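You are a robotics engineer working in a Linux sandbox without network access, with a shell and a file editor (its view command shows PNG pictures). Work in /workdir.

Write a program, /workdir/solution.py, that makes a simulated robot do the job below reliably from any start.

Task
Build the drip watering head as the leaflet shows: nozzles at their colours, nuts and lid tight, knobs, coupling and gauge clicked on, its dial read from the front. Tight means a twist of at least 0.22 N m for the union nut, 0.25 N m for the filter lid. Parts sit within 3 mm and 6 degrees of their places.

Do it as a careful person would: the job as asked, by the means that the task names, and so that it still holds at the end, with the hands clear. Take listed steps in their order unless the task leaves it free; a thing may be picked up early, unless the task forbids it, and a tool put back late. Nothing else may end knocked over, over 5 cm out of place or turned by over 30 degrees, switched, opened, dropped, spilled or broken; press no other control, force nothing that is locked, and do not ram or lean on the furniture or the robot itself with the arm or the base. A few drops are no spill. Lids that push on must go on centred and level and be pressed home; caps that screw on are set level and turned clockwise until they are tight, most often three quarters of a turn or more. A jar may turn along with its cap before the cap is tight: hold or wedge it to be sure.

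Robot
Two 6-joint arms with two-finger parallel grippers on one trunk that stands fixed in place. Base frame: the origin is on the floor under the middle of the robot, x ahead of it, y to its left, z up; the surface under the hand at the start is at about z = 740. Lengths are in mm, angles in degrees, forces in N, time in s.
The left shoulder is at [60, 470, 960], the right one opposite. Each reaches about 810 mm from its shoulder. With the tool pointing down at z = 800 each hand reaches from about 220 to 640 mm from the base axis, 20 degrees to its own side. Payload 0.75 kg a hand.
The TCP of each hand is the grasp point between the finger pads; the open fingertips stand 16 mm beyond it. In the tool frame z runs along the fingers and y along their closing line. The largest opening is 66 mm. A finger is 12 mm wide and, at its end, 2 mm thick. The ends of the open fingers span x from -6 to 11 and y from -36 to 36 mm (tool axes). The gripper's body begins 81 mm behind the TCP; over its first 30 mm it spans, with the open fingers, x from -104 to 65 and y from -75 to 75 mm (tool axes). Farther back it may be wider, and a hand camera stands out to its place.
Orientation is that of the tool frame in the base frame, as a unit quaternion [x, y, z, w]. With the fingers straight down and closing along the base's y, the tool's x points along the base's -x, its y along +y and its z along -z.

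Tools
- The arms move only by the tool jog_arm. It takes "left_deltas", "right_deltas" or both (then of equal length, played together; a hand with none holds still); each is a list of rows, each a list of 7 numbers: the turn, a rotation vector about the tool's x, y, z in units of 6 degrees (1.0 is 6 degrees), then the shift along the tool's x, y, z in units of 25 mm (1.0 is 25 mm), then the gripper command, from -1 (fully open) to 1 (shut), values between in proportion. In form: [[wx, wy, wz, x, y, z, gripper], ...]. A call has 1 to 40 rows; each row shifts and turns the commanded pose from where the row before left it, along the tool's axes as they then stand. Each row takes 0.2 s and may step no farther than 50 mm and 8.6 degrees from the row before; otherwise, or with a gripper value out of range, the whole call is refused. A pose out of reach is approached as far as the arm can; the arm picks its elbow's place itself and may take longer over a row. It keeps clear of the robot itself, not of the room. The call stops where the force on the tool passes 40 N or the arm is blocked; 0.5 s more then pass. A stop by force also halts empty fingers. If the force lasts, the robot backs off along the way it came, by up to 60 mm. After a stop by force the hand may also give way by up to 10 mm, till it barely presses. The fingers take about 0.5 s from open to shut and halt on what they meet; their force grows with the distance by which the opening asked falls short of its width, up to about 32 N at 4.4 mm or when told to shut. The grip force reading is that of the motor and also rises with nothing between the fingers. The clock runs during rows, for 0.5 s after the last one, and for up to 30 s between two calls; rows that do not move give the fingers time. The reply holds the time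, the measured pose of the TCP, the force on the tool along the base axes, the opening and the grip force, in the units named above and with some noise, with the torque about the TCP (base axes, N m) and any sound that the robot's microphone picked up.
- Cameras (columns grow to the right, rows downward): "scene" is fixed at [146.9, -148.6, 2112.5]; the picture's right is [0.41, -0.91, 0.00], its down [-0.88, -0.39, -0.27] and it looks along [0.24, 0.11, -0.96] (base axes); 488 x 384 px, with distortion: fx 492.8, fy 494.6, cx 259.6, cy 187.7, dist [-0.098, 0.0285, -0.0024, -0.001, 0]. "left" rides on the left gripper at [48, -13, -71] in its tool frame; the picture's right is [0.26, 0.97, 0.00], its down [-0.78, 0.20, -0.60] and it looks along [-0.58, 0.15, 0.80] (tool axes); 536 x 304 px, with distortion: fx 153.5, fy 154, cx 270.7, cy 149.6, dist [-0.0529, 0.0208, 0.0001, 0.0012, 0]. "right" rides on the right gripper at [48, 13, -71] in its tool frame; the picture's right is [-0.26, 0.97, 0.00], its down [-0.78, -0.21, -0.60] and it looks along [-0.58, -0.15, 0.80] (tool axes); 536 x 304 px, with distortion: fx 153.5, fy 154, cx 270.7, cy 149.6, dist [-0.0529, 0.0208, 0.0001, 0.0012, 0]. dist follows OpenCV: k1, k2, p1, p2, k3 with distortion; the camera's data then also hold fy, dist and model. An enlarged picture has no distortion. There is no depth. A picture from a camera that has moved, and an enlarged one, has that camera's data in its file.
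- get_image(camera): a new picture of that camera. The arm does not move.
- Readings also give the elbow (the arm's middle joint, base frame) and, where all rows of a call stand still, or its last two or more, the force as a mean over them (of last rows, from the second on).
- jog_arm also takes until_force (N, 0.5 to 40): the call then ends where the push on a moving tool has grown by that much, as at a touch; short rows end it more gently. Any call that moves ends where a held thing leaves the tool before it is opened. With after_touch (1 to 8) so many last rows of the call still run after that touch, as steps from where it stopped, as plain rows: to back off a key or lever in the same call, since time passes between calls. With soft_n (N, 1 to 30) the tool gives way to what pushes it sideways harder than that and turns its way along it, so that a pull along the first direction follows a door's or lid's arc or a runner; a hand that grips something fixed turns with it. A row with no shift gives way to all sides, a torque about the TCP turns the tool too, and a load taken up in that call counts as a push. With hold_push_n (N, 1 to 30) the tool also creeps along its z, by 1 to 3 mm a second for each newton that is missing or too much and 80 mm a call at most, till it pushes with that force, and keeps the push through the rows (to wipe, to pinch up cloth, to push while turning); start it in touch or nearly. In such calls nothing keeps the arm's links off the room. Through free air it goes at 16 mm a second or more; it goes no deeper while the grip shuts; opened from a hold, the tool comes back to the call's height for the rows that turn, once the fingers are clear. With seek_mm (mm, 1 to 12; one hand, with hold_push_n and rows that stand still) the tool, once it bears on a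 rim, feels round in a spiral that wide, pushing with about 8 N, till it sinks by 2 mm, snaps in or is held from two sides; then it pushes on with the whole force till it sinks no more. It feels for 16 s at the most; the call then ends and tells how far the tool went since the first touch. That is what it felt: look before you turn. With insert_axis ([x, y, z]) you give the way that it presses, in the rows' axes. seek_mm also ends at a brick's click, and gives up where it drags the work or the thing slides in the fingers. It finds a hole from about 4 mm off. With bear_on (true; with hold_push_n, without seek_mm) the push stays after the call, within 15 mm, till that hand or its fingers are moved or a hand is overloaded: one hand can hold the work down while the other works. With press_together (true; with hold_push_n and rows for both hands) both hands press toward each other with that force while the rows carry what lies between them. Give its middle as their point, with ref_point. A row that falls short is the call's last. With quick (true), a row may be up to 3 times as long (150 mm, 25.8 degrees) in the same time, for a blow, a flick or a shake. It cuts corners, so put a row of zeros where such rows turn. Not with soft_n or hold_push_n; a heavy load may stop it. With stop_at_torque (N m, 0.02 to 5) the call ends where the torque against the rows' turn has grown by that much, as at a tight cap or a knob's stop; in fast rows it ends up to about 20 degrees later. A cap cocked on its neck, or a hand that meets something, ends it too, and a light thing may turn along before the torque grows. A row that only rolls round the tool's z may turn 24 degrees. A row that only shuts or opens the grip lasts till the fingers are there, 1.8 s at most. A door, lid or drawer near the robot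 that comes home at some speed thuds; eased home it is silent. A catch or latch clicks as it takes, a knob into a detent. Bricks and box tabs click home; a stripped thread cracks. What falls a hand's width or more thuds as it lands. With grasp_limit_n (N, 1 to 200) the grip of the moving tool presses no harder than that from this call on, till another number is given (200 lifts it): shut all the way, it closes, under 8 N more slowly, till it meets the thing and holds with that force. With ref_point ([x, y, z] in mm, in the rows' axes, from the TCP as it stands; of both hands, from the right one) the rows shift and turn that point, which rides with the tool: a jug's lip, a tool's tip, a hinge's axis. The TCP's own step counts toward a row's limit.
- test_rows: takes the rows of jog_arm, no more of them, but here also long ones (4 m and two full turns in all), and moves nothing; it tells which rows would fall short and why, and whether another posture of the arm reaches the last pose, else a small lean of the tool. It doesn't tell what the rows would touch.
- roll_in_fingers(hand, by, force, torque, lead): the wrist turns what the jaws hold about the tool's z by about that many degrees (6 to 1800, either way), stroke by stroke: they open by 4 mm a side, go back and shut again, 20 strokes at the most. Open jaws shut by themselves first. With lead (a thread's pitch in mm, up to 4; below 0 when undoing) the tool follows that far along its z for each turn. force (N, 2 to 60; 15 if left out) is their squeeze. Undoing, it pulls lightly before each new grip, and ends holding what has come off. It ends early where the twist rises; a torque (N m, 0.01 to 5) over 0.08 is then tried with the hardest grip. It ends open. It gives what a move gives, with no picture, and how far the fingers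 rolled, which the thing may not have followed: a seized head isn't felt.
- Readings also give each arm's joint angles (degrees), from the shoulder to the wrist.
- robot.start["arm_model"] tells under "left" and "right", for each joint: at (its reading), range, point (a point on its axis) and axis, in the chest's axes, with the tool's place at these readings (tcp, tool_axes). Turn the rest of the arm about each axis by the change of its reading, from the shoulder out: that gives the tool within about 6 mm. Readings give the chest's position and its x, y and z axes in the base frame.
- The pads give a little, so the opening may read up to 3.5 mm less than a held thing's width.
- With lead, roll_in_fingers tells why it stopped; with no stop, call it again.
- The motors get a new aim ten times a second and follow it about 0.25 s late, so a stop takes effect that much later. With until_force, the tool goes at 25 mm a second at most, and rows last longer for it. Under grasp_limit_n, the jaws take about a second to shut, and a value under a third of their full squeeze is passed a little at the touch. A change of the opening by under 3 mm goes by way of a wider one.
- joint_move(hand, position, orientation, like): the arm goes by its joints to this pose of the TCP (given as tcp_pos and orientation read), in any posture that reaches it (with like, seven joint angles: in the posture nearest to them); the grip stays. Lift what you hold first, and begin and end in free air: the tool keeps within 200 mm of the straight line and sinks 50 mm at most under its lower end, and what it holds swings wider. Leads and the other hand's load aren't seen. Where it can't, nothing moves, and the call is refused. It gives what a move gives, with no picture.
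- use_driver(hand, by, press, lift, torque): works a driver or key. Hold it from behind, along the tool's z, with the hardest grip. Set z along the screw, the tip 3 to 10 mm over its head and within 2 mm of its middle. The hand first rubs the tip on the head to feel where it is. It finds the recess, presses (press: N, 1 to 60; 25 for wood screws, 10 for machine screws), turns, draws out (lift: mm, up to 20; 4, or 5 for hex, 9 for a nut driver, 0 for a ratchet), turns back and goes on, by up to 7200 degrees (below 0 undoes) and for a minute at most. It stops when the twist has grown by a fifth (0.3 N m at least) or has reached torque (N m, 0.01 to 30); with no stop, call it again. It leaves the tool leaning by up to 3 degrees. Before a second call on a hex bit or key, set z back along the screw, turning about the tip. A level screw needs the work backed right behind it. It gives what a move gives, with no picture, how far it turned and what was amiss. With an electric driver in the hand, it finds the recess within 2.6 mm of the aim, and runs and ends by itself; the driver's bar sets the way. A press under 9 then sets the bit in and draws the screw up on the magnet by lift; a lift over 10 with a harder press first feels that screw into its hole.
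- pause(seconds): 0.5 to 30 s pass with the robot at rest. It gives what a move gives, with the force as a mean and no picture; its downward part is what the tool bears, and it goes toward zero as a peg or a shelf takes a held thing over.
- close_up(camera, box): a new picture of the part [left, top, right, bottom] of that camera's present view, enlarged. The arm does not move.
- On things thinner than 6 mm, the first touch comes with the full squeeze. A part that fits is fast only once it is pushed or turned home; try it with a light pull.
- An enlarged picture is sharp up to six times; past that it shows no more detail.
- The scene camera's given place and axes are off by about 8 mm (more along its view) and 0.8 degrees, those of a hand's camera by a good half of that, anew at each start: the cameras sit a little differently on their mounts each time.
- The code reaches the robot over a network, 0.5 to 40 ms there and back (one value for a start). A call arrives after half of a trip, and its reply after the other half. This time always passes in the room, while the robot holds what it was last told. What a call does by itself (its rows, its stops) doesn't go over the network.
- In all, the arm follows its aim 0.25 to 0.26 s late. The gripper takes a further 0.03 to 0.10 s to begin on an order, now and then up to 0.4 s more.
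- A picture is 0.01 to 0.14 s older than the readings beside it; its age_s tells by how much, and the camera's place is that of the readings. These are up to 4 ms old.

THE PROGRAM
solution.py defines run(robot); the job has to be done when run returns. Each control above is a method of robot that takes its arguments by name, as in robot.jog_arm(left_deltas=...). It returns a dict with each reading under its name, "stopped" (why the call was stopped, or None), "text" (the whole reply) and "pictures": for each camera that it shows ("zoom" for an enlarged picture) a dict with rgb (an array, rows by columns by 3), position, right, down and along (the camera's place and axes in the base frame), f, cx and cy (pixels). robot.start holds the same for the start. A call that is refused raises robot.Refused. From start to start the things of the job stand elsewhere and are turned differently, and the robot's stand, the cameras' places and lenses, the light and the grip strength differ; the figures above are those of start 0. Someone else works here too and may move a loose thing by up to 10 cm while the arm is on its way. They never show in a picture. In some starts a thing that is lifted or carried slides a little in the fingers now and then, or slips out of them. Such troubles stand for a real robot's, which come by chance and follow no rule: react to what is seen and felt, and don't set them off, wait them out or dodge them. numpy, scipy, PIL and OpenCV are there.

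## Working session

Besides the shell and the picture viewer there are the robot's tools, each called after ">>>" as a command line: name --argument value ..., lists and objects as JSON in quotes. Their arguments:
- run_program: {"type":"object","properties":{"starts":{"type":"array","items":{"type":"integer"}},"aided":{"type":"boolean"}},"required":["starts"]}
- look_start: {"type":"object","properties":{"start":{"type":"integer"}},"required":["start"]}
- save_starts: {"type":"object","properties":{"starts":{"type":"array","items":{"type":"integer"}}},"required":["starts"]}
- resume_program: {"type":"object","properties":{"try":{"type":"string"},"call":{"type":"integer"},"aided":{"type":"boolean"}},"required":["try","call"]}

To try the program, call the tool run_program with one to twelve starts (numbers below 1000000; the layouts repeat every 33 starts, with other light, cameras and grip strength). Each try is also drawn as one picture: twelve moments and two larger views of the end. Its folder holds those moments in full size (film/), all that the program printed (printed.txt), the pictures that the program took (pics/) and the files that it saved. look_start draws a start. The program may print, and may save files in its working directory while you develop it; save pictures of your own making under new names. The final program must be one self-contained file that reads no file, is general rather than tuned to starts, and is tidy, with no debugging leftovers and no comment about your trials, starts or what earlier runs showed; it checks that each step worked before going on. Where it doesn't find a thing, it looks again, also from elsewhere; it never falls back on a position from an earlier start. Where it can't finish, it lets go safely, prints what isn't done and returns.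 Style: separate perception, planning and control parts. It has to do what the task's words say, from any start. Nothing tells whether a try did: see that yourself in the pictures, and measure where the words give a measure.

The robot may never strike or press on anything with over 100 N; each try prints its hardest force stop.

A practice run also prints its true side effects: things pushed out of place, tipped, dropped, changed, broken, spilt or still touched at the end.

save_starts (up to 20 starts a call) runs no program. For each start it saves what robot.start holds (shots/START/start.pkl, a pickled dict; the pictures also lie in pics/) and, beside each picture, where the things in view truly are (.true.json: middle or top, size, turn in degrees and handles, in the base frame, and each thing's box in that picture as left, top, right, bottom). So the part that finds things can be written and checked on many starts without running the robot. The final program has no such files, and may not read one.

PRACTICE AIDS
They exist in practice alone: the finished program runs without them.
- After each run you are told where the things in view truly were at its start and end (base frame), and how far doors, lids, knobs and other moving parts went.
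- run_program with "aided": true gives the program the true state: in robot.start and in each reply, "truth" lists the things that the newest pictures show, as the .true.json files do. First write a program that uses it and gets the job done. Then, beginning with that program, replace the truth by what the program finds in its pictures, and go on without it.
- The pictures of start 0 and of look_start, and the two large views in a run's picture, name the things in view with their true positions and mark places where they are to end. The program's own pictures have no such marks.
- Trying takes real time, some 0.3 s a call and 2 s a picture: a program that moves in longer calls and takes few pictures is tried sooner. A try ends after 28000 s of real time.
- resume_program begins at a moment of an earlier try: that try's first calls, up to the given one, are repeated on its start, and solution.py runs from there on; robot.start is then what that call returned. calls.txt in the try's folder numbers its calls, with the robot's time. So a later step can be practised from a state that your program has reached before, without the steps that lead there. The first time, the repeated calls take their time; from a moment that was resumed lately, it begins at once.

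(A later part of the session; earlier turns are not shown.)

```bash
cd /workdir && cat src/30_vision.py src/35_finding.py
```

```text
# ======================================================================================
# Perception: pictures
# ======================================================================================

NO_SOLIDS = np.zeros((0, 7))


def hidden_by(solids, eye, points, margin):
    """Which points lie behind one of the cylinders, each grown by the margin."""
    axis = solids[:, 3:6] - solids[:, :3]
    height, axis, origin, rays = length(axis), unit(axis), eye - solids[:, :3], points - eye
    level, climb = (origin * axis).sum(1), rays @ axis.T
    a = (rays ** 2).sum(1)[:, None] - climb ** 2 + 1e-9
    b = rays @ origin.T - climb * level
    c = (origin ** 2).sum(1) - level ** 2 - (solids[:, 6] + margin) ** 2
    root = np.sqrt(np.maximum(b * b - a * c, 0))
    climb = np.where(abs(climb) < 1e-6, 1e-6, climb)
    ends = (-margin - level) / climb, (height + margin - level) / climb
    enter, leave = np.maximum((-b - root) / a, np.minimum(*ends)), np.minimum((-b + root) / a, np.maximum(*ends))
    return ((enter < leave) & (enter < 1) & (leave > 0)).any(1)


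class View:
    """An undistorted picture, with the pose of its camera and of the hand that carries it."""

    def __init__(self, picture, camera, tool=None, gap=0.0):
        self.rgb = picture["rgb"]
        self.size = np.array(self.rgb.shape[1::-1])
        self.focal, self.centre = picture["f"], np.array([picture["cx"], picture["cy"]])
        self.camera, self.tool, self.gap = camera, tool, gap
        self.smooth = cv2.GaussianBlur(self.rgb.astype(np.float32), (0, 0), 0.9)
        self.grain = float(np.percentile(length(np.diff(self.smooth[::3], axis=1)), 30))
        self.maps = {}

    @property
    def eye(self):
        return self.camera[:3, 3]

    def local(self, points):
        return (points - self.eye) @ self.camera[:3, :3]

    def pixels(self, points):
        local = self.local(points)
        return local[..., :2] / np.maximum(local[..., 2:], 1) * self.focal + self.centre

    def on_level(self, pixels, z):
        """Where the rays through the pixels meet a level plane."""
        flat = (pixels - self.centre) / self.focal
        rays = np.concatenate([flat, np.ones_like(flat[..., :1])], -1) @ self.camera[:3, :3].T
        return self.eye + rays * (z - self.eye[2]) / np.minimum(rays[..., 2:], -1e-3)

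    def scale(self, point):
        """Pixels per mm at a point."""
        return self.focal / max(self.local(point)[2], 30)

    def behind_fingers(self, points, margin=0.7):
        hidden = np.zeros(len(points), bool)
        if self.tool is None:
            return hidden
        local = carry(inverse(self.tool), np.vstack([self.eye, points]))
        for side, planes in itertools.product((-1, 1), FINGER_PLANES):
            outside = (local * (1, side, 1) - (0, self.gap / 2, 0)) @ planes[:, :3].T + planes[:, 3] - margin
            slope = outside[1:] - outside[0]
            crossing = -outside[0] / np.where(abs(slope) < 1e-9, 1e-9, slope)
            hidden |= np.where(slope < 0, crossing, 0).max(1) < np.where(slope >= 0, crossing, 1).min(1).clip(max=1)
        return hidden

    def shows(self, points, own=NO_SOLIDS, others=NO_SOLIDS):
        pixels = self.pixels(points)
        shown = (self.local(points)[:, 2] > 10) & (pixels > 3).all(1) & (pixels < self.size - 4).all(1)
        shown[shown] = ~hidden_by(own, self.eye, points[shown], -0.35)
        shown[shown] = ~(hidden_by(others, self.eye, points[shown], 0.7) | self.behind_fingers(points[shown]))
        return shown

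    def outline(self, shape, at, others=NO_SOLIDS, spacing=5.0):
        """The visible edge points of a shape (in its own frame), their pixels and their normals."""
        points, directions = shape.edges(carry(inverse(at), self.eye), spacing / self.scale(at[:3, 3]))
        shown = self.shows(carry(at, points), shape.solids(at), others)
        points, directions = points[shown], directions[shown]
        pixels = self.pixels(carry(at, points))
        along = unit(self.pixels(carry(at, points + 0.1 * directions)) - pixels)
        return points, pixels, along[:, ::-1] * (1, -1)

    def sample(self, pixels):
        pixels = pixels.astype(np.float32)
        return cv2.remap(self.smooth, pixels[..., 0], pixels[..., 1], cv2.INTER_LINEAR, borderMode=cv2.BORDER_REPLICATE)

    def edges_across(self, pixels, normals, reach):
        """Along each normal: the offsets of the picture's edges, and their strengths from 0 to 1."""
        offsets, along = np.arange(-reach - 2, reach + 3), normals[:, None, ::-1] * (1, -1)
        line = pixels[:, None] + offsets[:, None] * normals[:, None]
        before, middle, after = (self.sample(line + k * along) for k in (-1.5, 0, 1.5))
        profile = (before + middle + after) / 3
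        slope = length(profile[:, 2:] - profile[:, :-2]) / 2
        left, top, right = slope[:, :-2], slope[:, 1:-1], slope[:, 2:]
        crosswise = length(after - before)[:, 2:-2] / 3
        floor = 1.2 + 1.5 * self.grain
        peak = (top >= left) & (top > right) & (top > floor) & (top > 1.3 * crosswise)
        where = offsets[2:-2] + np.where(peak, 0.5 * (left - right) / np.minimum(left - 2 * top + right, -1e-6), 0)
        return where, np.where(peak, top / (top + 2 * floor), 0)

    def direction_maps(self, shrink):
        """How much each pixel of the shrunken picture looks like an edge of each of 8 directions."""
        if shrink not in self.maps:
            small = cv2.resize(self.smooth, None, fx=1 / shrink, fy=1 / shrink, interpolation=cv2.INTER_AREA)
            gx, gy = cv2.Sobel(small, -1, 1, 0) / 8, cv2.Sobel(small, -1, 0, 1) / 8
            xx, xy, yy = (gx * gx).sum(2), (gx * gy).sum(2), (gy * gy).sum(2)
            strength = np.sqrt(xx + yy) / (np.sqrt(xx + yy) + 12)
            maps = []
            for a in np.arange(8) * np.pi / 8:
                share = (xx * np.cos(a) ** 2 + xy * np.sin(2 * a) + yy * np.sin(a) ** 2) / (xx + yy + 1e-3)
                maps.append(cv2.GaussianBlur((share ** 3 - 0.3) * strength, (0, 0), 0.8))
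            self.maps[shrink] = np.array(maps, np.float32)
        return self.maps[shrink]


@dataclass
class Fit:
    pose: np.ndarray
    score: float = 0.0      # the share of the visible outline that lies on edges of the picture
    points: int = 0


def slide(view, shape, at, reach, grain, others=NO_SOLIDS):
    """Slides a shape level, by up to the reach, to where its outline fits best; gives the pose and a score."""
    scale = view.scale(at[:3, 3])
    shrink = int(max(1, round(grain * scale)))
    _, pixels, normals = view.outline(shape, at, others, spacing=2.5 * shrink)
    if len(pixels) < 8:
        return at, 0.0
    span = int(reach * scale / shrink) + 1
    maps = np.pad(view.direction_maps(shrink), ((0, 0), (span, span + 1), (span, span + 1)))
    windows = np.lib.stride_tricks.sliding_window_view(maps, (2 * span + 1, 2 * span + 1), axis=(1, 2))
    cells = ((pixels + 0.5) / shrink).astype(int)
    bins = np.round(np.arctan2(normals[:, 1], normals[:, 0]) / np.pi * 8).astype(int) % 8
    scores = windows[bins, cells[:, 1], cells[:, 0]].mean(0)
    step = (np.array(np.unravel_index(scores.argmax(), scores.shape))[::-1] - span) * shrink
    here, there = view.on_level(np.array([pixels.mean(0), pixels.mean(0) + step]), at[2, 3] + 10)
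    return shifted(at, there - here), float(scores.max())


def fit_edges(view, shape, start, spread, capture, others=NO_SOLIDS, prior=None, worth=15, axes=np.eye(3)):
    """Moves a shape till its outline lies on the picture's edges, which may be `capture` mm away.

    `spread` tells how far the pose may be from the prior one (by default the start), as a twist in the axes.
    `worth` is the number of independent measurements that the whole outline is good for.
    """
    at, prior = start, start if prior is None else prior
    scale, both = view.scale(start[:3, 3]), np.kron(np.eye(2), axes)
    stiffness = both / np.square(spread) @ both.T
    fine = max(0.8, 0.15 * scale)
    rounds = int(np.log(max(capture * scale / fine, 1)) / np.log(1.5)) + 2
    for width in np.geomspace(max(capture * scale, fine), fine, rounds):
        points, pixels, normals = view.outline(shape, at, others)
        if len(points) < 10:
            return Fit(start)
        where, strength = view.edges_across(pixels, normals, int(2.5 * width) + 1)
        for _ in range(4):
            world = carry(at, points)
            offset = ((view.pixels(world) - pixels) * normals).sum(1)
            weights = strength * np.exp(-0.5 * ((where - offset[:, None]) / width) ** 2)
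            total = weights.sum(1)
            error = (weights * where).sum(1) / (total + 1e-9) - offset
            trust = total / (total + 0.2) * min(1, worth / len(points)) / (0.5 * width) ** 2
            local = view.local(world)
            pull = np.c_[normals, -(normals * local[:, :2]).sum(1) / local[:, 2]] * view.focal / local[:, 2:]
            pull = pull @ view.camera[:3, :3].T
            jacobian = np.c_[pull, np.radians(np.cross(world - at[:3, 3], pull))]
            at = moved(at, np.linalg.solve(jacobian.T @ (jacobian * trust[:, None]) + stiffness,
                                           jacobian.T @ (trust * error) + stiffness @ twist_between(at, prior)))
    near = (strength > 0) & (abs(where - offset[:, None]) < max(1.2, 0.35 * scale))
    return Fit(at, float(near.any(1).mean()), len(points))


# ======================================================================================
# Perception: finding the plate and the parts
# ======================================================================================

# Colours as the logarithms of red and of blue over green.
COLOURS = {"wood": (0.24, -0.28), "red": (0.76, -0.2), "green": (-0.42, -0.3), "blue": (-0.3, 0.5),
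           "yellow": (0.2, -0.9), "grey": (0.0, 0.02)}


def colour_mask(view, colour):
    if "colours" not in view.maps:
        logs = np.log(view.smooth + 10)
        chroma = logs[..., None, ::2] - logs[..., None, 1:2]
        view.maps["colours"] = length(chroma - np.float32(list(COLOURS.values()))).argmin(-1)
    return view.maps["colours"] == list(COLOURS).index(colour)


def silhouette(view, points):
    return cv2.convexHull(view.pixels(points).clip(-3000, 3000).astype(np.float32))


def filled(view, outlines, grown=0):
    """A mask of the picture's pixels inside the outlines."""
    mask = np.zeros(view.rgb.shape[:2], np.uint8)
    for outline in outlines:
        cv2.fillConvexPoly(mask, outline.round().astype(np.int32), 1)
    return cv2.dilate(mask, np.ones((2 * grown + 1,) * 2, np.uint8)) > 0


def finger_mask(view):
    fingers = [carry(view.tool, (np.vstack(pair) + (0, view.gap / 2, 0)) * (1, side, 1))
               for side in (-1, 1) for pair in zip(FINGER_CORNERS[:2], FINGER_CORNERS[1:3])]
    return filled(view, [silhouette(view, finger) for finger in fingers], grown=int(view.focal / 60))


def blobs(view, colour, hidden):
    """The outlines of the patches of a colour, and whether each is seen whole."""
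    mask = cv2.morphologyEx((colour_mask(view, colour) & ~hidden).astype(np.uint8), cv2.MORPH_OPEN, np.ones((3, 3)))
    border = cv2.dilate(np.pad(hidden[1:-1, 1:-1], 1, constant_values=True).astype(np.uint8), np.ones((3, 3)))
    for contour in cv2.findContours(mask, cv2.RETR_EXTERNAL, cv2.CHAIN_APPROX_NONE)[0]:
        if cv2.contourArea(contour) > 25:
            whole = border[contour[:, 0, 1], contour[:, 0, 0]].mean() < 0.1
            yield cv2.convexHull(contour).astype(np.float32), whole


def overlap(a, b):
    common = cv2.intersectConvexConvex(a, b)[0]
    return common / (cv2.contourArea(a) + cv2.contourArea(b) - common + 1e-6)


def centre_of(outline):
    moments = cv2.moments(outline)
    return np.array([moments["m10"], moments["m01"]]) / (moments["m00"] + 1e-9)


def coloured_points(kind, at):
    """The points that bound the patch of colour that a part shows."""
    return carry(at, kind.hull[kind.hull[:, 2] > kind.height - 1.5] if kind.shiny and at[2, 2] > 0.7 else kind.hull)


def colour_share(view, kind, at, others=NO_SOLIDS):
    """The share of a part's visible surface that shows its colour."""
    points = coloured_points(kind, at)
    points = points.mean(0) + (points - points.mean(0)) * (0.92 if kind is GASKET else 0.75)
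    columns, rows = view.pixels(points[view.shows(points, others=others)]).round().astype(int).T
    return colour_mask(view, kind.colour)[rows, columns].sum() / max(len(rows), 4)


def attitudes(kind):
    """The ways in which a part may rest: upright, on its side or on its head."""
    yield np.eye(3)
    if kind not in (SEAL, GASKET):
        slant = np.degrees(np.arctan2(3.6, 30)) if kind.shape is NOZZLE_SHAPE else 0
        for yaw in range(0, 180 if kind.reversible else 360, 15):
            yield rot(UP * yaw) @ rot((0, 90 + slant, 0))


def spread_for(kind, at, across, height):
    """How far a part that rests may be from a pose: one that stands can only be shifted."""
    if at[2, 2] < 0.7:
        return [across, across, height, 3, 3, 12]
    return [across, across, height] + [8 if kind in (SEAL, GASKET) else 0.3] * 2 + [0.01]


def explain_blob(view, outline, kind):
    """The pose of a part that best explains a patch of colour."""
    guesses = []
    for turn in attitudes(kind):
        at = kind.resting(0, 0, BOARD + kind.raised, turn)
        at = shifted(at, (view.on_level(centre_of(outline), at[2, 3]) - at[:3, 3]))
        for _ in range(2):
            points = coloured_points(kind, at)
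            here, there = view.on_level(np.array([centre_of(silhouette(view, points)), centre_of(outline)]),
                                        points[:, 2].mean())
            at = shifted(at, there - here)
        guesses.append((overlap(silhouette(view, coloured_points(kind, at)), outline), at))
    fits = [Fit(np.eye(4))]
    for match, at in guesses[:1] + sorted(guesses[1:], key=lambda guess: -guess[0])[:2]:
        if match > 0.35:
            start, _ = slide(view, kind.shape, at, 5, 0.7)
            fit = fit_edges(view, kind.shape, start, spread_for(kind, at, 8, 4), 2)
            match = max(overlap(silhouette(view, points), outline)
                        for points in (coloured_points(kind, fit.pose), carry(fit.pose, kind.hull)))
            fit.score *= min(1, match / 0.8) * (1 if at[2, 2] > 0.7 else 0.85)
            fits.append(fit)
    return max(fits, key=lambda fit: fit.score)


def find_parts(view, kinds, ignored=()):
    """The parts that a view shows whole, as pairs of a kind and a fit. `ignored` are sets of points that bound things."""
    hidden, found = finger_mask(view) | filled(view, [silhouette(view, points) for points in ignored]), []
    for colour in dict.fromkeys(kind.colour for kind in kinds):
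        for outline, whole in blobs(view, colour, hidden):
            if whole:
                trials = [(kind, explain_blob(view, outline, kind)) for kind in kinds if kind.colour == colour]
                found.append(max(trials, key=lambda trial: trial[1].score))
    return [(kind, fit) for kind, fit in found if fit.score > 0.45]


def find_plate(view, others=NO_SOLIDS):
    """Finds the plate anywhere in a view, beginning at its coloured labels."""
    guesses = [(flat_pose(0, 0, TABLE), 0.0)]
    for colour in NOZZLES:
        for outline, _ in blobs(view, colour, finger_mask(view)):
            corners = view.on_level(outline[:, 0], TABLE + PLATE_SIZE[2])[:, :2].astype(np.float32)
            (x, y), sides, angle = cv2.minAreaRect(corners)
            if 42 < max(sides) < 68 and 11 < min(sides) < 27:
                for yaw, column in itertools.product(angle + 90 * (sides[1] > sides[0]) + np.array([0, 180]), COLUMNS):
                    at = flat_pose(x, y, TABLE, yaw) @ pose((-column, -LABEL_ROW, 0))
                    guesses.append(slide(view, PLATE, at, 12, 2.5, others))
    fits = [fit_edges(view, PLATE, at, [30, 30, 20, 5, 5, 8], 7, others, worth=60)
            for at, score in sorted(guesses, key=lambda guess: -guess[1])[:3] if score > 0]
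    return max(fits, key=lambda fit: fit.score * min(1, fit.points / 250), default=Fit(np.eye(4)))


def label_votes(view, plate):
    """For each label, the share of it that shows each of the nozzles' colours."""
    patch = np.array([(x, LABEL_ROW + y, PLATE_SIZE[2]) for x in range(-24, 25, 4) for y in range(-6, 7, 3)])
    votes = []
    for column in COLUMNS:
        points = carry(plate, patch + (column, 0, 0))
        columns, rows = view.pixels(points[view.shows(points, PLATE.solids(plate))]).round().astype(int).T
        votes.append([colour_mask(view, colour)[rows, columns].sum() / len(patch) for colour in NOZZLES])
    return np.array(votes)


def dial_pattern(image):
    """The fine detail of a dial, drawn at 3 pixels per mm, by angle and radius."""
    detail = cv2.GaussianBlur(image, (0, 0), 1.0) - cv2.GaussianBlur(image, (0, 0), 5.0)
    return [cv2.warpPolar(detail, (54, 360), (66 + dx, 66 + dy), 54, cv2.INTER_LINEAR)[:, 12:]
            for dx, dy in itertools.product((0, -1.5, 1.5), repeat=2)]


def drawn_dial():
    """The gauge's face when it is read from -y: nine ticks, the needle at the first, and BAR below the hub."""
    image = np.zeros((133, 133), np.uint8)
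    strokes = [(225 - 33.75 * k, 15.2 if k % 2 else 12.8, 18, 255) for k in range(9)] + [(225, 0, 13, 150)]
    for angle, inner, outer, white in strokes:
        way = 3 * np.array([np.cos(np.radians(angle)), -np.sin(np.radians(angle))])
        ends = [tuple(np.round((66 + radius * way) * 16).astype(int)) for radius in (inner, outer)]
        cv2.line(image, *ends, white, 3, cv2.LINE_AA, 4)
    cv2.putText(image, "BAR", (43, 107), cv2.FONT_HERSHEY_SIMPLEX, 0.76, 255, 2, cv2.LINE_AA)
    return dial_pattern(image.astype(np.float32))[0]


def read_dial(view, at):
    """Turns a gauge's pose about its axis to suit the dial; also tells how well the dial matches."""
    steps = (np.arange(133) - 66) / 3
    face = np.stack([*np.meshgrid(steps, -steps), np.full((133, 133), GAUGE.height)], -1)
    drawn, matches = drawn_dial(), []
    for seen in dial_pattern(view.sample(view.pixels(carry(at, face))).mean(2)):
        spectrum = (np.fft.rfft(seen, axis=0) * np.fft.rfft(drawn, axis=0).conj()).sum(1)
        matches.append(np.fft.irfft(spectrum) / (np.linalg.norm(seen) * np.linalg.norm(drawn) + 1e-6))
    matches = np.max(matches, axis=0)
    return at @ flat_pose(0, 0, 0, -float(matches.argmax())), float(matches.max())
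```

```bash
cd /workdir && cat src/40_calibration.py src/60_control.py
```

```text
# ======================================================================================
# Perception: where the hands, their cameras and the plate truly are
# ======================================================================================

def picture_pose(picture):
    axes = np.column_stack([picture["right"], picture["down"], picture["along"]])
    return pose(picture["position"], Rotation.from_matrix(axes).as_matrix())


def read_pose(reply, hand):
    return pose(reply[hand + "_tcp_pos"], Rotation.from_quat(reply[hand + "_orientation"]).as_matrix())


@dataclass(eq=False)
class Mark:
    """A thing that stands still at a known height while it is looked at."""
    x: float
    y: float
    z: float
    yaw: float = 0.0

    @property
    def pose(self):
        return flat_pose(self.x, self.y, self.z, self.yaw)


class Calibration:
    """Learns from sightings of marks how far each arm lies from its readings.

    For each arm it keeps the joints' zero errors, their give under the arm's weight, and a turn of
    the camera about the fingertips.
    """

    SPREAD = np.array([2.0, 2.0, 2.0, 4.0, 2.5, 4.0] + [0.02, 0.15, 0.5, 0.7, 0.7, 0.02] + [0.35] * 3)
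    PLATE_NOISE = np.array([0.35] * 3 + [0.1] * 3)
    PART_NOISE = np.array([1.2] * 3 + [1e6] * 3)

    def __init__(self, start):
        chest = np.array(start["chest position"])
        self.arms = {h: Kinematics(start["arm_model"][h], chest) for h in HANDS}
        self.mounts = {h: inverse(read_pose(start, h)) @ picture_pose(start["pictures"][h]) for h in HANDS}
        self.errors = {h: np.zeros(len(self.SPREAD)) for h in HANDS}
        self.sightings = {h: [] for h in HANDS}

    def joint_errors(self, hand, angles):
        return self.errors[hand][:6] + self.errors[hand][6:12] * self.arms[hand].weight_torques(angles)

    def mount(self, hand):
        return moved(pose(FINGERTIP), np.r_[0, 0, 0, self.errors[hand][12:]]) @ pose(-FINGERTIP) @ self.mounts[hand]

    def add_sighting(self, hand, angles, mark, seen, noise):
        """Takes in a mark's pose as the camera saw it. The first sightings and the latest ones are kept."""
        sightings = self.sightings[hand]
        sightings.append((angles, self.arms[hand].weight_torques(angles), mark, seen, noise))
        if len(sightings) > 24:
            del sightings[10]
        for _ in range(4):
            if self.refine() < 0.2:
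                break

    def refine(self):
        """One step of robust least squares over all sightings; gives the step's size."""
        n = len(self.SPREAD)
        marks = list(dict.fromkeys(sighting[2] for hand in HANDS for sighting in self.sightings[hand]))
        stiffness = np.r_[np.tile(self.SPREAD ** -2, 2), np.full(3 * len(marks), 1e-4)]
        normal = np.diag(stiffness)
        pull = -stiffness * np.r_[self.errors["left"], self.errors["right"], np.zeros(3 * len(marks))]
        for side, hand in enumerate(HANDS):
            errors, mount = self.errors[hand], self.mount(hand)
            for angles, torques, mark, seen, noise in self.sightings[hand]:
                local = mount @ seen
                point = FINGERTIP if noise is self.PLATE_NOISE else local[:3, 3]
                tool, joints = self.arms[hand].jacobian(angles + errors[:6] + errors[6:12] * torques, point)
                miss = twist_between(tool @ pose(point), mark.pose @ inverse(local) @ pose(point)) / noise
                jacobian, first = np.zeros((6, len(stiffness))), n * side
                jacobian[:, first:first + 12] = np.c_[joints, joints * torques]
                lever = tool[:3, :3] @ (point - FINGERTIP)
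                jacobian[:, first + 12:first + n] = np.c_[np.radians(np.cross(tool[:3, :3].T, lever)), tool[:3, :3].T].T
                first = 2 * n + 3 * marks.index(mark)
                jacobian[:2, first:first + 2] = -np.eye(2)
                jacobian[:, first + 2] = -np.r_[np.radians(np.cross(UP, carry(tool, point) - mark.pose[:3, 3])), UP]
                jacobian /= noise[:, None]
                trust = max(0.02, 1 / (1 + miss @ miss / 25))
                normal += trust * jacobian.T @ jacobian
                pull += trust * jacobian.T @ miss
        step = np.linalg.solve(normal, pull)
        for side, hand in enumerate(HANDS):
            self.errors[hand] += step[side * n:side * n + n]
        for mark, (x, y, yaw) in zip(marks, step[2 * n:].reshape(-1, 3)):
            mark.x, mark.y, mark.yaw = mark.x + x, mark.y + y, mark.yaw + yaw
        return np.abs(step[:2 * n]).max()


def find_mount(picture, mount, gap):
    """Where the camera sits on the hand, from its picture of the open fingertips."""
    shape, tips = finger_shape(gap), pose(turn=tool_turn(0))
    shape.lines = [(a - FINGERTIP, b - FINGERTIP) for a, b in shape.lines]
    view, fits = View(picture, tips @ pose(-FINGERTIP) @ mount), []
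    for depth in (-7, 0, 7):
        start, _ = slide(view, shape, shifted(tips, depth * unit(view.eye)), 16, 0.8)
        fits.append(fit_edges(view, shape, start, [8, 8, 8, 0.4, 0.4, 0.4], 1.5, prior=tips, worth=40))
    best = max(fits, key=lambda fit: fit.score)
    return pose(FINGERTIP) @ inverse(best.pose) @ view.camera, best.score


# ======================================================================================
# Control
# ======================================================================================

class Arm:
    """Moves one hand to true poses, allowing for the give and the friction of its joints."""

    SCATTER = np.array([0.08, 0.15, 0.15, 0.12, 0.12, 0.15])    # degrees by which a small step may miss
    REVERSAL = np.array([0.4, 4.0, 1.5, 0.4, 0.4, 0.4])         # how much worse it is where it turns back
    STIFFNESS = np.array([0.75, 4.6, 4.0, 0.18, 0.65, 0.18])    # N m per degree

    def __init__(self, body, hand):
        self.body, self.hand, self.chain = body, hand, body.calibration.arms[hand]
        self.grip = -1.0
        self.read(body.robot.start)
        self.forget_command()

    def read(self, reply):
        """Takes the readings; the pose is told more finely than the joint angles, so both are used."""
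        angles = np.array(reply[self.hand + "_joint angles"])[Kinematics.JOINTS]
        tool, jacobian = self.chain.jacobian(angles)
        noise = np.array([0.1] * 3 + [0.06] * 3)
        jacobian, miss = jacobian / noise[:, None], twist_between(tool, read_pose(reply, self.hand)) / noise
        self.angles = angles + np.linalg.solve(jacobian.T @ jacobian + np.eye(6) / 0.04 ** 2, jacobian.T @ miss)
        self.gap = reply[self.hand + "_finger_gap"]
        self.squeeze = reply[self.hand + "_grasp_force"]
        self.force = np.array(reply[self.hand + "_wrist_force"])
        self.torque = np.array(reply[self.hand + "_torque"])

    def forget_command(self):
        self.command, self.lead, self.way = self.angles.copy(), np.zeros(6), np.zeros(6)

    @property
    def true_angles(self):
        return self.angles + self.body.calibration.joint_errors(self.hand, self.angles)

    @property
    def tool(self):
        return self.chain.forward(self.true_angles)

    @property
    def camera(self):
        return self.tool @ self.body.calibration.mount(self.hand)

    def trail(self, angles, way):
        """How far the joints stay behind their command when they have last moved that way."""
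        load = self.chain.weight_torques(angles)[1]
        friction = np.array([0.13, 0.17 + 0.08 * load, 0.28, 0.11, 0.18, 0.1])
        return way * friction + (0, 0.55 - 0.13 * load, 0, 0, 0, 0)

    def rows_to(self, command):
        """One row, or as many as it takes, to a command for the joints."""
        step = inverse(self.chain.forward(self.command)) @ self.chain.forward(command)
        turn = rotvec(step[:3, :3])
        if length(turn) > 8.4 or length(step[:3, 3]) > 49:
            return self.rows_to((self.command + command) / 2) + self.rows_to(command)
        self.command = command
        return [[*(turn / 6), *(step[:3, 3] / 25), self.grip]]

    def still(self, count):
        return [[0.0] * 6 + [self.grip]] * count

    def rows_through(self, postures):
        """Rows that take the joints through true angles."""
        rows, last = [], self.angles
        for true in postures:
            angles = true - self.body.calibration.joint_errors(self.hand, true)
            self.way = np.where(abs(angles - last) > 0.01, np.sign(angles - last), self.way)
            rows += self.rows_to(angles + self.lead + self.trail(angles, self.way))
            last = angles
        return rows

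    def posture(self, goal):
        angles = self.chain.backward(goal)
        if angles is None:
            raise Trouble(f"the {self.hand} hand cannot reach {goal[:3, 3].round()}")
        return angles

    def way_through(self, corners, pace):
        """Postures through the given ones, about `pace` mm apart, with a soft start and end."""
        corners = np.array([self.true_angles, *corners])
        tools = [self.chain.forward(angles) for angles in corners]
        steps = [max(length(twist_between(a, b)[:3]) / pace, 1e-6) for a, b in zip(tools, tools[1:])]
        marks = np.r_[0, np.cumsum(np.maximum(steps, np.abs(np.diff(corners, axis=0)).max(1) / 7))]
        count = int(marks[-1]) + 1 + 2 * (marks[-1] > 0.3)
        speeds = np.minimum(np.minimum(np.arange(count) + 1.5, count - np.arange(count) - 0.3), 3)
        if speeds.max() * marks[-1] > 1.15 * speeds.sum():
            speeds = np.insert(speeds, count // 2, speeds.max())
        stops = np.cumsum(speeds) / speeds.sum() * marks[-1]
        return np.column_stack([np.interp(stops, marks, joint) for joint in corners.T])

    def straight(self, goals):
        """Postures on straight lines through the goals."""
        corners, postures = [self.tool, *goals], []
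        for a, b in zip(corners, corners[1:]):
            twist = twist_between(a, b)
            count = int(max(length(twist[:3]) / 15, length(twist[3:]) / 5)) + 1
            postures += [self.posture(moved(a, twist * k / count)) for k in range(1, count + 1)]
        return postures

    def relax(self):
        """Rows that take the strain off the shoulder and the elbow, which would otherwise creep on."""
        way = self.way * (1, 0, 0, 1, 1, 1)
        command = self.command + self.trail(self.angles, way) - self.trail(self.angles, self.way)
        self.way = way
        return self.still(1) + self.rows_to(command)

    def learn_lead(self, share):
        """Beyond its trail, a joint that has just moved shows the lead that it needs."""
        self.lead += share * (self.command - self.angles - self.trail(self.angles, self.way) - self.lead)

    def move(self, *goals, pace=30.0, rest=True):
        self.body.move({self: self.straight(goals)}, pace, rest)

    def nudge(self, goal, point, slack):
        """One small step of those joints that help to bring a point of the tool to its place in the goal.

        `slack` is the twist by which it may miss. Returns False where no step is worth making.
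        """
        tool, jacobian = self.chain.jacobian(self.true_angles, point)
        jacobian = jacobian / np.array(slack)[:, None]
        miss = twist_between(tool @ pose(point), goal @ pose(point)) / slack
        risk = ((jacobian * self.SCATTER) ** 2).sum(0)
        best, step = miss @ miss - 1, None
        for use in itertools.product((0, 1), repeat=6):
            part = jacobian * use
            trial = np.linalg.solve(part.T @ part + np.eye(6) * 1e-3, part.T @ miss)
            cost = length(miss - part @ trial) ** 2 + risk @ (use * np.where(trial * self.way > 0, 0.3, self.REVERSAL))
            if cost < best:
                best, step = cost, trial
        if step is None:
            return False
        way = np.where(step != 0, np.sign(step), self.way)
        command = self.command + step + self.trail(self.angles, way) - self.trail(self.angles, self.way)
        self.way = way
        rows = self.rows_to(command - 0.4 * step) + self.rows_to(command)
        self.body.play({self: rows + (self.relax() if step[1:3].any() else [])})
        self.learn_lead(0.4)
        return True

    def settle(self, goal, point=FINGERTIP, slack=(0.2, 0.2, 0.5, 0.5, 0.5, 1.0), tries=10):
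        """Brings the tool to a pose near by; gives the twist that is left."""
        for _ in range(tries):
            if not self.nudge(goal, point, slack):
                break
        return twist_between(self.tool @ pose(point), goal @ pose(point))

    def sink(self, goal, point=FINGERTIP, within=0.4):
        """Lowers the tool into a pose in steps that grow smaller, so that it does not pass it."""
        for _ in range(8):
            above = carry(self.tool, point)[2] - carry(goal, point)[2]
            if above < within:
                break
            self.move(shifted(goal, UP * (min(0.3 * above, 2) if above > 1.5 else 0)), pace=5, rest=False)
        return twist_between(self.tool @ pose(point), goal @ pose(point))

    def give_for(self, force, point):
        """By how much the joints must be commanded on to push with a force at a point of the tool."""
        _, jacobian = self.chain.jacobian(self.true_angles, point)
        return np.degrees(jacobian[:3]).T @ force / 1000 / self.STIFFNESS

    def open_to(self, gap, **options):
        self.grip = float(np.clip(1 - gap / 33, -1, 1))
        return self.body.play({self: self.still(1)}, **options)

    def picture(self, box):
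        box = [int(round(side)) for side in box]
        return self.body.robot.close_up(camera=self.hand, box=box)["pictures"]["zoom"]

    def look(self, points, border=6):
        """An enlarged view of the hand's camera that takes in the points."""
        camera, lens = self.camera, self.body.robot.start["pictures"][self.hand]
        local = carry(inverse(camera), points)
        flat = (local[:, :2] / np.maximum(local[:, 2:], 1)).clip(-2, 2)
        r2, (k1, k2) = (flat ** 2).sum(1, keepdims=True).clip(max=4), lens["dist"][:2]
        pixels = flat * (1 + k1 * r2 + k2 * r2 ** 2) * lens["f"] + (lens["cx"], lens["cy"])
        size = np.array(lens["rgb"].shape[1::-1])
        low, high = (pixels.min(0) - border).clip(0, size), (pixels.max(0) + border).clip(0, size)
        half = size / 2 * np.clip(((high - low) / size).max(), 1 / 6, 1)
        middle = ((low + high) / 2).clip(half, size - half)
        return View(self.picture([*(middle - half), *(middle + half)]), camera, self.tool, self.gap)


class Body:
    """The robot: both arms and what is known of them."""

    def __init__(self, robot):
        self.robot, self.calibration = robot, Calibration(robot.start)
        self.arms = {hand: Arm(self, hand) for hand in HANDS}

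    def call(self, name, **arguments):
        try:
            reply = getattr(self.robot, name)(**arguments)
        except self.robot.Refused as refusal:
            for arm in self.arms.values():
                arm.forget_command()
            raise Trouble(f"{name} was refused: {refusal}") from refusal
        for arm in self.arms.values():
            arm.read(reply)
        return reply

    def play(self, rows, **options):
        """Plays rows for one arm or both; a stop is a trouble."""
        count = max(map(len, rows.values()))
        rows = {arm: some + arm.still(count - len(some)) for arm, some in rows.items()}
        for first in range(0, count, 40):
            deltas = {arm.hand + "_deltas": np.array(some[first:first + 40]).tolist() for arm, some in rows.items()}
            reply = self.call("jog_arm", **deltas, **options)
            if reply["stopped"]:
                for arm in rows:
                    arm.forget_command()
                raise Trouble(reply["stopped"])
        return reply

    def move(self, postures, pace=30.0, rest=True):
        """Moves one arm or both at once, each through its own postures."""
        self.play({arm: arm.rows_through(arm.way_through(some, pace)) + (arm.relax() if rest else [])
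                   for arm, some in postures.items()})
        for arm in postures:
            arm.learn_lead(0.8)
```

```bash
cd /workdir && cat dev/ex9.py dev/ex9r.py dev/ex10r.py
```

```text
def azim(arm,p): return heading(np.asarray(p)-arm.chain.shoulder)
def viewpoint(arm,target,distance,pitch,yaw=None,off=10):
    R=tool_turn(azim(arm,target) if yaw is None else yaw,pitch); m=arm.body.calibration.mount(arm.hand)[:3,3]
    sight=unit(np.r_[-np.tan(np.radians(off))*unit(m[:2]),1]); return pose(np.asarray(target)-R@(m+distance*sight),R)
def box(c,r,z0,z1): return np.array([(c[0]+a*r,c[1]+b*r,z) for a,b in((1,0),(-1,0),(0,1),(0,-1),(.7,.7),(.7,-.7),(-.7,.7),(-.7,-.7)) for z in(z0,z1)])
def park(arm):
    s=np.sign(arm.chain.shoulder[1]); return pose((300,s*400,980),tool_turn(-s*15))
LOG=open('log.txt','w'); VIEWS=[]; IMS=[]
def say(*a): print(*a,file=LOG,flush=True)
def keep(v,tag,*things):
    im=cv2.resize(np.ascontiguousarray(v.rgb[:,:,::-1]),None,fx=1,fy=1)
    for shape,at,others in things: draw(v,shape,at,others,im,sc=1)
    IMS.append(label(im,tag)); VIEWS.append(pack(v,tag=tag,things=[t[1] for t in things])); cv2.imwrite('v%03d.png'%len(IMS),im)
def sounds(r): return [l for l in r['text'].split('\n') if not l.startswith(('left_','right_','chest','time_s','left joints','right joints'))]
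class Test:
    def __init__(s,robot):
        s.b=Body(robot); s.c=s.b.calibration; s.placed=[]; s.robot=robot
        s.b.move({a:[a.posture(park(a))] for a in s.b.arms.values()})
        s.truth=robot.get_image(camera='scene')['truth']+robot.start['truth']
        t=s.tr('manifold plate')[0]; s.mark=Mark(*t['centre'][:2],740,t['yaw'])
    def tr(s,n): return [t for t in s.truth if t['name']==n]
    def others(s): return np.vstack([NO_SOLIDS]+[k.shape.solids(s.mark.pose@X) for k,X in s.placed])
    def calibrate(s,h):
        c=s.c; arm=s.b.arms[h]
        c.mounts[h],q=find_mount(arm.picture([170,80,370,200]),c.mounts[h],arm.gap)
        for i,(d,pitch,dy) in enumerate(((380,25,0),(300,20,-30),(280,30,25),(260,12,0))):
            p=s.mark.pose[:3,3]+(0,0,30)
            for more in (0,10,20):
                q=arm.chain.backward(viewpoint(arm,p,d,pitch+more,azim(arm,p)+dy,14+more))
                if q is not None: break
            if q is None: continue
            s.b.move({arm:[q]}); v=arm.look(box(p,130,755,800)); X=s.mark.pose
            if i<2: X=max((slide(v,PLATE,moved(X,np.r_[0,0,0,0,0,a]),50,2.5) for a in(-9,-6,-3,0,3,6,9)),key=lambda x:x[1])[0]
            f=fit_edges(v,PLATE,X,[30,30,20,5,5,8],7,worth=60); say(h,'%.2f'%f.score)
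            if f.score>.72: c.add_sighting(h,arm.angles,s.mark,inverse(v.camera)@f.pose,c.PLATE_NOISE)
    def travel(s,arm,goal,z=885):
        here=arm.tool; up=shifted(here,UP*max(0,z-here[2,3])); over=shifted(goal,UP*max(0,z-goal[2,3]))
        def easy(g):
            for back in range(0,100,5):
                q=arm.chain.backward(shifted(g,-back*unit((g[:3,3]-arm.chain.shoulder)*(1,1,0))))
                if q is not None: return q
        s.b.move({arm:[easy(shifted(here,UP*20)),easy(up),easy(over),easy(shifted(goal,UP*20)),arm.posture(goal)]})
    def hold_for(s,kind,pitch,xg=3.6):
        R=tool_turn(0,pitch); return inverse(pose(UP*kind.grip_height-R@(xg,0,16),R))
    def least_pitch(s,arm,kind,points):
        for pitch in range(0,46,2):
            H=inverse(s.hold_for(kind,pitch))
            if all(arm.chain.span(flat_pose(*p,azim(arm,p))@H)<584 for p in points): return pitch
    def see(s,arm,kind,X,reach,tag,mark=None):
        v=arm.look(box(X[:3,3],kind.radius+reach,X[2,3],X[2,3]+kind.height))
        Y=slide(v,kind.shape,X,reach,.7)[0] if reach>4 else X
        f=fit_edges(v,kind.shape,Y,[8,8,6,.3,.3,.01],2); keep(v,'%s %.2f'%(tag,f.score),(kind.shape,f.pose,NO_SOLIDS))
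        say(tag,'%.2f'%f.score,f.points,(f.pose-X)[:3,3]); seen=inverse(v.camera)@f.pose
        if mark is not None and f.score>.7: s.c.add_sighting(arm.hand,arm.angles,mark,seen,s.c.PART_NOISE)
        return pose((arm.camera@seen)[:3,3],X[:3,:3])
    def see_held(s,arm,kind,hold,tag,v=None):
        X=arm.tool@hold; v=v or arm.look(box(X[:3,3],kind.radius+4,X[2,3],X[2,3]+kind.height))
        f=fit_edges(v,kind.shape,X,[3,3,3,4,4,.01],2,worth=30); new=inverse(v.tool)@f.pose
        keep(v,'%s %.2f'%(tag,f.score),(kind.shape,f.pose,NO_SOLIDS)); say(tag,'%.2f'%f.score,f.points,'change(tool)',twist_between(hold,new),'gap',arm.gap,arm.squeeze); return new
    def pick(s,arm,kind,p,pitch,xg=3.6):
        X=flat_pose(*p,azim(arm,p)); hold=s.hold_for(kind,pitch,xg); H=inverse(hold); clear=kind.height-kind.grip_height; mark=Mark(*p)
        say('=== pick',kind.name,p,'pitch',pitch); arm.grip=1-min(66,kind.grip_width+20)/33
        s.travel(arm,shifted(X@H,UP*(clear+40))); X=s.see(arm,kind,X,22,kind.name+' far',mark)
        arm.move(shifted(X@H,UP*(clear+8)),pace=15); X=s.see(arm,kind,X,4,'near',mark)
        say('settle',arm.settle(shifted(X@H,UP*(clear+7)),slack=(.6,.6,2,1,1,2),tries=4))
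        say('sink',arm.sink(X@H)); X=s.see(arm,kind,X,3,'at'); say('true miss',twist_between(arm.tool,X@H))
        hold=inverse(arm.tool)@X; hold[1,3]=0
        r=arm.open_to(0,grasp_limit_n=kind.squeeze); say('closed',arm.gap,arm.squeeze,sounds(r),twist_between(arm.tool,X@H)); r=s.b.call('pause',seconds=.5); say(arm.gap,arm.squeeze)
        arm.move(shifted(arm.tool,UP*25),pace=6); return s.see_held(arm,kind,hold,'held')
    def see_plate(s,arm,tag,target,held=None,r=45):
        v=arm.look(box(target,r,target[2]-25,target[2]+5)); o=s.others()
        if held: o=np.vstack([o,held[0].shape.solids(arm.tool@held[1])])
        f=fit_edges(v,PLATE,s.mark.pose,[4,4,3,.5,.5,1],2.5,o,worth=60); keep(v,'%s %.2f'%(tag,f.score),(PLATE,f.pose,o))
        say(tag,'%.2f'%f.score,f.points,carry(f.pose@inverse(s.mark.pose),target)-target,twist_between(s.mark.pose,f.pose)[3:]); seen=inverse(v.camera)@f.pose
        if f.score>.65: s.c.add_sighting(arm.hand,arm.angles,s.mark,seen,s.c.PLATE_NOISE)
        return arm.camera@seen
    def over(s,arm,kind,hold,rim,yaw=None):
        """held part to 2 mm over the rim (plate frame point)"""
        p=carry(s.mark.pose,rim); yaw=azim(arm,p)+(yaw or 0)
        at=lambda P,h:flat_pose(*(carry(P,rim)+UP*h),yaw)@inverse(hold)
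        s.travel(arm,at(s.mark.pose,25),z=max(885,at(s.mark.pose,25)[2,3]+35)); P=s.see_plate(arm,'plate far',p,(kind,hold),70); hold=s.see_held(arm,kind,hold,'held2')
        arm.move(at(P,5),pace=10); P=s.see_plate(arm,'plate near',p,(kind,hold))
        say('settle',arm.settle(at(P,4),hold[:3,3],slack=(.4,.4,1.5,1,1,2),tries=6))
        return hold,flat_pose(*carry(P,rim),yaw)
    def state(s,arm,hold,R,tag,r=None):
        X=arm.tool@hold; say(tag,'part-rim',(X-R)[:3,3],'tilt %.1f'%angle_between(X[:3,2],UP),'F',arm.force,'gap %.1f %.0f'%(arm.gap,arm.squeeze),sounds(r) if r else '')
    def lower(s,arm,hold,R,depths):
        for d in depths:
            arm.body.play({arm:arm.rows_through(arm.way_through([arm.posture(shifted(R,-UP*d)@inverse(hold))],3))}); s.state(arm,hold,R,'cmd -%.1f'%d,s.b.last)
            if (arm.tool@hold)[2,3]-(R[2,3]-d)>3: return False
        return True
    def press(s,arm,hold,R,forces):
        c0=arm.command.copy(); g=arm.give_for(-UP,hold[:3,3])
        for F in forces:
            a=arm.command.copy(); r=s.b.play({arm:sum([arm.rows_to(a+(c0+g*F-a)*k/3) for k in(1,2,3)],[])}); s.state(arm,hold,R,'press %d'%F,r)
    def screw(s,arm,hold,R,tag):
        e=np.eye(6)[5]*np.sign(arm.chain.chain(arm.angles)[2][5]@arm.tool[:3,2]); q0=arm.angles@e; g0=arm.command@e-q0
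        def note(t,r): X=arm.tool@hold; say(t,'q %.1f c-q %.2f Tz %.2f'%(arm.angles@e-q0,(arm.command-arm.angles)@e-g0,arm.torque[2]),(X-R)[:3,3],arm.force,'gap %.1f %.0f'%(arm.gap,arm.squeeze),sounds(r))
        def turn(step,n,**k):
            rows=sum([arm.rows_to(arm.command+e*step) for i in range(n)],[]); r=s.b.call('jog_arm',**{arm.hand+'_deltas':rows},**k)
            if r['stopped']: say(r['stopped']); arm.forget_command()
            return r
        tight=False
        for stroke in range(3):
            while arm.angles@e<145 and not tight:
                r=turn(5,4); note('turn',r); tight=(arm.command-arm.angles)@e-g0>.7
            if tight: break
            arm.open_to(66); turn(-8,37); q0-=296; r=arm.open_to(0); note('regrip',r)
        s.see_plate(arm,'tight',R[:3,3]-UP*30)
        for k in range(6): note('more',turn(1.5,1))
        r=arm.open_to(0,grasp_limit_n=200); note('hard',r)
        for k in range(12): note('more',turn(1.5+k//3,1))
        note('ease',turn(-((arm.command-arm.angles)@e-g0)/2,2))
    def leave(s,arm,kind,hold,R,by=12):
        X=arm.tool@hold; r=arm.open_to(min(66,kind.grip_width+by)); say('open',sounds(r)); arm.move(shifted(arm.tool,UP*(kind.height-kind.grip_height+25)),pace=10)
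        return s.check(arm,kind,X)
    def check(s,arm,kind,X):
        P=s.see_plate(arm,'after',X[:3,3]+UP*10,(kind,inverse(arm.tool)@X),50); v=unpack(VIEWS[-1]); P0=VIEWS[-1]['things'][0]
        f=fit_edges(v,kind.shape,X,[3,3,6,5,5,.01],3,worth=30); L=inverse(P0)@f.pose; keep(v,'placed %.2f'%f.score,(kind.shape,f.pose,NO_SOLIDS))
        say('PLACED',kind.name,'%.2f'%f.score,L[:3,3],'tilt %.1f'%angle_between(L[:3,2],UP)); return L
    def finish(s): pickle.dump(VIEWS,open('views.pkl','wb')); s.robot.get_image(camera='scene')
_call=Body.call
def call(self,name,**k):
    self.last=_call(self,name,**k); return self.last
Body.call=call
def run(robot):
    T=Test(robot)
    try:
        left=T.mark.y>60
        if left:
            arm=T.b.arms['left']; T.calibrate('left'); near=lambda n,p:np.array(min(T.tr(n),key=lambda t:length(np.array(t['centre'][:2])-p))['centre'][:2])
            col=min((-78,78),key=lambda x:length(carry(T.mark.pose,(x,0,0))-arm.chain.shoulder))
            for kind,n,p,rim,depths in((SEAL,'rubber seal',(440,310),(col,OUTLET_ROW,56.4),(-1,1,2.5)),(NOZZLE,'red nozzle',(505,380),(col,OUTLET_ROW,56.4),(-1,3,7)),
                                  (NUT,'union nut',(575,450),(col,OUTLET_ROW,97.5),(-1,20,38,41,44,47)),(KNOB,'valve knob',(643,450),(col,VALVE_ROW,58.1),(-1,1,3,5,7,9,11,13))):
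                p=np.r_[near(n,p),BOARD+kind.raised]; pitch=T.least_pitch(arm,kind,[p,p+UP*50,carry(T.mark.pose,rim)])
                hold=T.pick(arm,kind,p,pitch,0 if kind is NUT else 3.6); hold,R=T.over(arm,kind,hold,rim,140 if kind in(NUT,LID) else 0); T.lower(arm,hold,R,depths)
                if kind is KNOB: T.press(arm,hold,R,(4,8,12,16,20,24,0))
                if kind is NUT:
                    T.press(arm,hold,R,(2,)); T.screw(arm,hold,R,kind.name)
                T.placed.append((kind,T.leave(arm,kind,hold,R)))
        else:
            arm=T.b.arms['right']; T.calibrate('right'); lid=np.array(T.tr('filter lid')[0]['centre'][:2])
            for kind,p,rim,depths in((SCREEN,T.tr('filter screen')[0]['centre'][:2],(0,REAR_ROW,78.4),(-1,16,30,34,36)),(GASKET,T.tr('filter gasket')[0]['centre'][:2],(0,REAR_ROW,78.4),(-1,1,3,6,10,14,16)),
                                  (LID,lid,(0,REAR_ROW,78.4),(-1,1,3,5,7,9,11,13,15)),(COUPLING,lid+(0,-95),(-78,REAR_ROW,63.6),(-1,2,5,8,11,14,16,18,20)),(GAUGE,lid+(88,-45),(78,REAR_ROW,57.6),(-1,2,4,6,8,10,12,14))):
                p=np.r_[p,BOARD+kind.raised]; pitch=T.least_pitch(arm,kind,[p,p+UP*50,carry(T.mark.pose,rim)+UP*25])
                hold=T.pick(arm,kind,p,pitch,0 if kind is LID else 3.6); hold,R=T.over(arm,kind,hold,rim,140 if kind in(NUT,LID) else 0); T.lower(arm,hold,R,depths)
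                if kind in(COUPLING,GAUGE): T.press(arm,hold,R,(4,8,12,16,20,24,0))
                if kind is LID:
                    T.press(arm,hold,R,(2,)); T.screw(arm,hold,R,kind.name)
                T.placed.append((kind,T.leave(arm,kind,hold,R)))
    finally: T.finish()
def truth_of(T,name,p):
    t=T.robot.get_image(camera=T.hand)['truth']; t=[x for x in t if x['name']==name]
    if not t: return None
    t=min(t,key=lambda x:length(np.array(x['centre'][:2])-p[:2])); return t['centre'],t['yaw'],t['tilt']
def screw2(T,arm,hold,R,kind,deeper,push):
    e=np.eye(6)[5]*np.sign(arm.chain.chain(arm.angles)[2][5]@arm.tool[:3,2]); g0=(arm.command-arm.angles)@e
    def note(t,r): X=arm.tool@hold; say(t,'q %.1f c-q %.2f Tz %.2f'%(arm.angles@e,(arm.command-arm.angles)@e-g0,arm.torque[2]),(X-R)[:3,3],arm.force,'gap %.1f %.0f'%(arm.gap,arm.squeeze),sounds(r),truth_of(T,kind.name,R[:3,3]))
    def turn(step,n,**k):
        rows=sum([arm.rows_to(arm.command+e*step) for i in range(n)],[]); r=T.b.call('jog_arm',**{arm.hand+'_deltas':rows},**k)
        if r['stopped']: say(r['stopped']); arm.forget_command()
        return r
    X=arm.tool@hold; X=pose((*R[:2,3],X[2,3]),R[:3,:3])
    if deeper:
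        arm.open_to(kind.grip_width+12); hold=shifted(hold,(0,0,-deeper)); hold[:2,3]=0
        say('settle',arm.settle(X@inverse(hold),hold[:3,3],slack=(.3,.3,1,.5,.5,2))); note('deeper',arm.open_to(0,grasp_limit_n=200))
    if push: T.press(arm,hold,R,(push,))
    for stroke in range(3):
        hard=0
        while arm.angles@e<140 and hard<4:
            r=turn(5,4) if not hard else turn(2,3); note('turn',r); hard+=(arm.command-arm.angles)@e-g0>1.0
        if hard>=4: break
        arm.open_to(kind.grip_width+12); turn(-8,35); say('settle',arm.settle(pose(X[:3,3],(arm.tool@hold)[:3,:3])@inverse(hold),hold[:3,3],slack=(.3,.3,1,.5,.5,2))); r=arm.open_to(0,grasp_limit_n=200); note('regrip',r)
    for k in range(4): note('more',turn(6,4))
    note('ease',turn(-((arm.command-arm.angles)@e-g0)/2,2))
    return hold
def soft_lower(T,arm,hold,R,depths):
    for d in depths:
        arm.body.play({arm:arm.rows_through(arm.way_through([arm.posture(shifted(R,-UP*d)@inverse(hold))],3))}); T.state(arm,hold,R,'cmd -%.1f'%d,T.b.last)
        if (arm.tool@hold)[2,3]-(R[2,3]-d)>2: return False
    return True
def shot(T,arm,p,tag,r=45):
    v=arm.look(box(p,r,p[2]-10,p[2]+10)); keep(v,tag)
def run(robot):
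    T=Test(robot); n=int(os.getcwd().split('start')[-1]); var=n//33
    try:
        if n%33==11:
            T.hand='left'; arm=T.b.arms['left']; T.calibrate('left'); near=lambda n,p:np.array(min(T.tr(n),key=lambda t:length(np.array(t['centre'][:2])-p))['centre'][:2])
            col=min((-78,78),key=lambda x:length(carry(T.mark.pose,(x,0,0))-arm.chain.shoulder)); NUT.grip_height=3
            for kind,nm,p,rim,depths in((SEAL,'rubber seal',(440,310),(col,OUTLET_ROW,56.4),(-1,1)),(NOZZLE,'red nozzle',(505,380),(col,OUTLET_ROW,56.4),(-1,3,5)),
                                  (NUT,'union nut',(575,450),(col,OUTLET_ROW,97.5),(-1,20,38,40,41.5,43,44.5,46))):
                p=np.r_[near(nm,p),BOARD+kind.raised]; pitch=T.least_pitch(arm,kind,[p,p+UP*50,carry(T.mark.pose,rim)])
                hold=T.pick(arm,kind,p,pitch,1.5 if kind is NUT else 3.6); hold,R=T.over(arm,kind,hold,rim,140 if kind in(NUT,LID) else 0); soft_lower(T,arm,hold,R,depths)
                if kind is NUT: hold=screw2(T,arm,hold,R,kind,(0,10,10)[var],(0,0,5)[var])
                T.placed.append((kind,T.leave(arm,kind,hold,R)))
        elif var==0:
            T.hand='right'; arm=T.b.arms['right']; T.calibrate('right'); kind=GASKET; p=np.r_[T.tr('filter gasket')[0]['centre'][:2],755]
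            v=viewpoint(arm,p,110,40,azim(arm,p),25); T.travel(arm,v); shot(T,arm,p,'side',40)
            for gh,sq in((2.8,2),(2.8,8),(1.0,15),(2.8,30)):
                kind.grip_height,kind.squeeze=gh,sq
                try:
                    hold=T.pick(arm,kind,p,0); say(truth_of(T,kind.name,p)); arm.move(shifted(arm.tool,-UP*24),pace=6)
                except Trouble as t: say(t,arm.gap,arm.squeeze)
                shot(T,arm,p,'after lift %s %s'%(gh,sq)); say(arm.gap,arm.squeeze); arm.open_to(66); t=truth_of(T,kind.name,p); say(t); p=np.r_[t[0][:2],755]; arm.move(shifted(arm.tool,UP*25))
        else:
            T.hand='right'; arm=T.b.arms['right']; T.calibrate('right'); lid=np.array(T.tr('filter lid')[0]['centre'][:2])
            jobs=((LID,lid,(0,REAR_ROW,78.4),(-1,1,3,5,7,9,11,13,15,17)),(COUPLING,lid+(0,-95),(-78,REAR_ROW,63.6),(-1,2,5,8,11,14,16,18,20)),(GAUGE,lid+(88,-45),(78,REAR_ROW,57.6),(-1,2,4,6,8,10,12,14)))
            for kind,p,rim,depths in jobs[:1] if var==1 else jobs[1:]:
                p=np.r_[p,BOARD+kind.raised]; pitch=T.least_pitch(arm,kind,[p,p+UP*50,carry(T.mark.pose,rim)+UP*25])
                hold=T.pick(arm,kind,p,pitch,1.5 if kind is LID else 3.6); hold,R=T.over(arm,kind,hold,rim,140 if kind in(NUT,LID) else 0); soft_lower(T,arm,hold,R,depths)
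                if kind in(COUPLING,GAUGE): T.press(arm,hold,R,(3,6,9,12,15,18))
                if kind is LID: hold=screw2(T,arm,hold,R,kind,0,0)
                T.placed.append((kind,T.leave(arm,kind,hold,R)))
    finally: T.finish()
```

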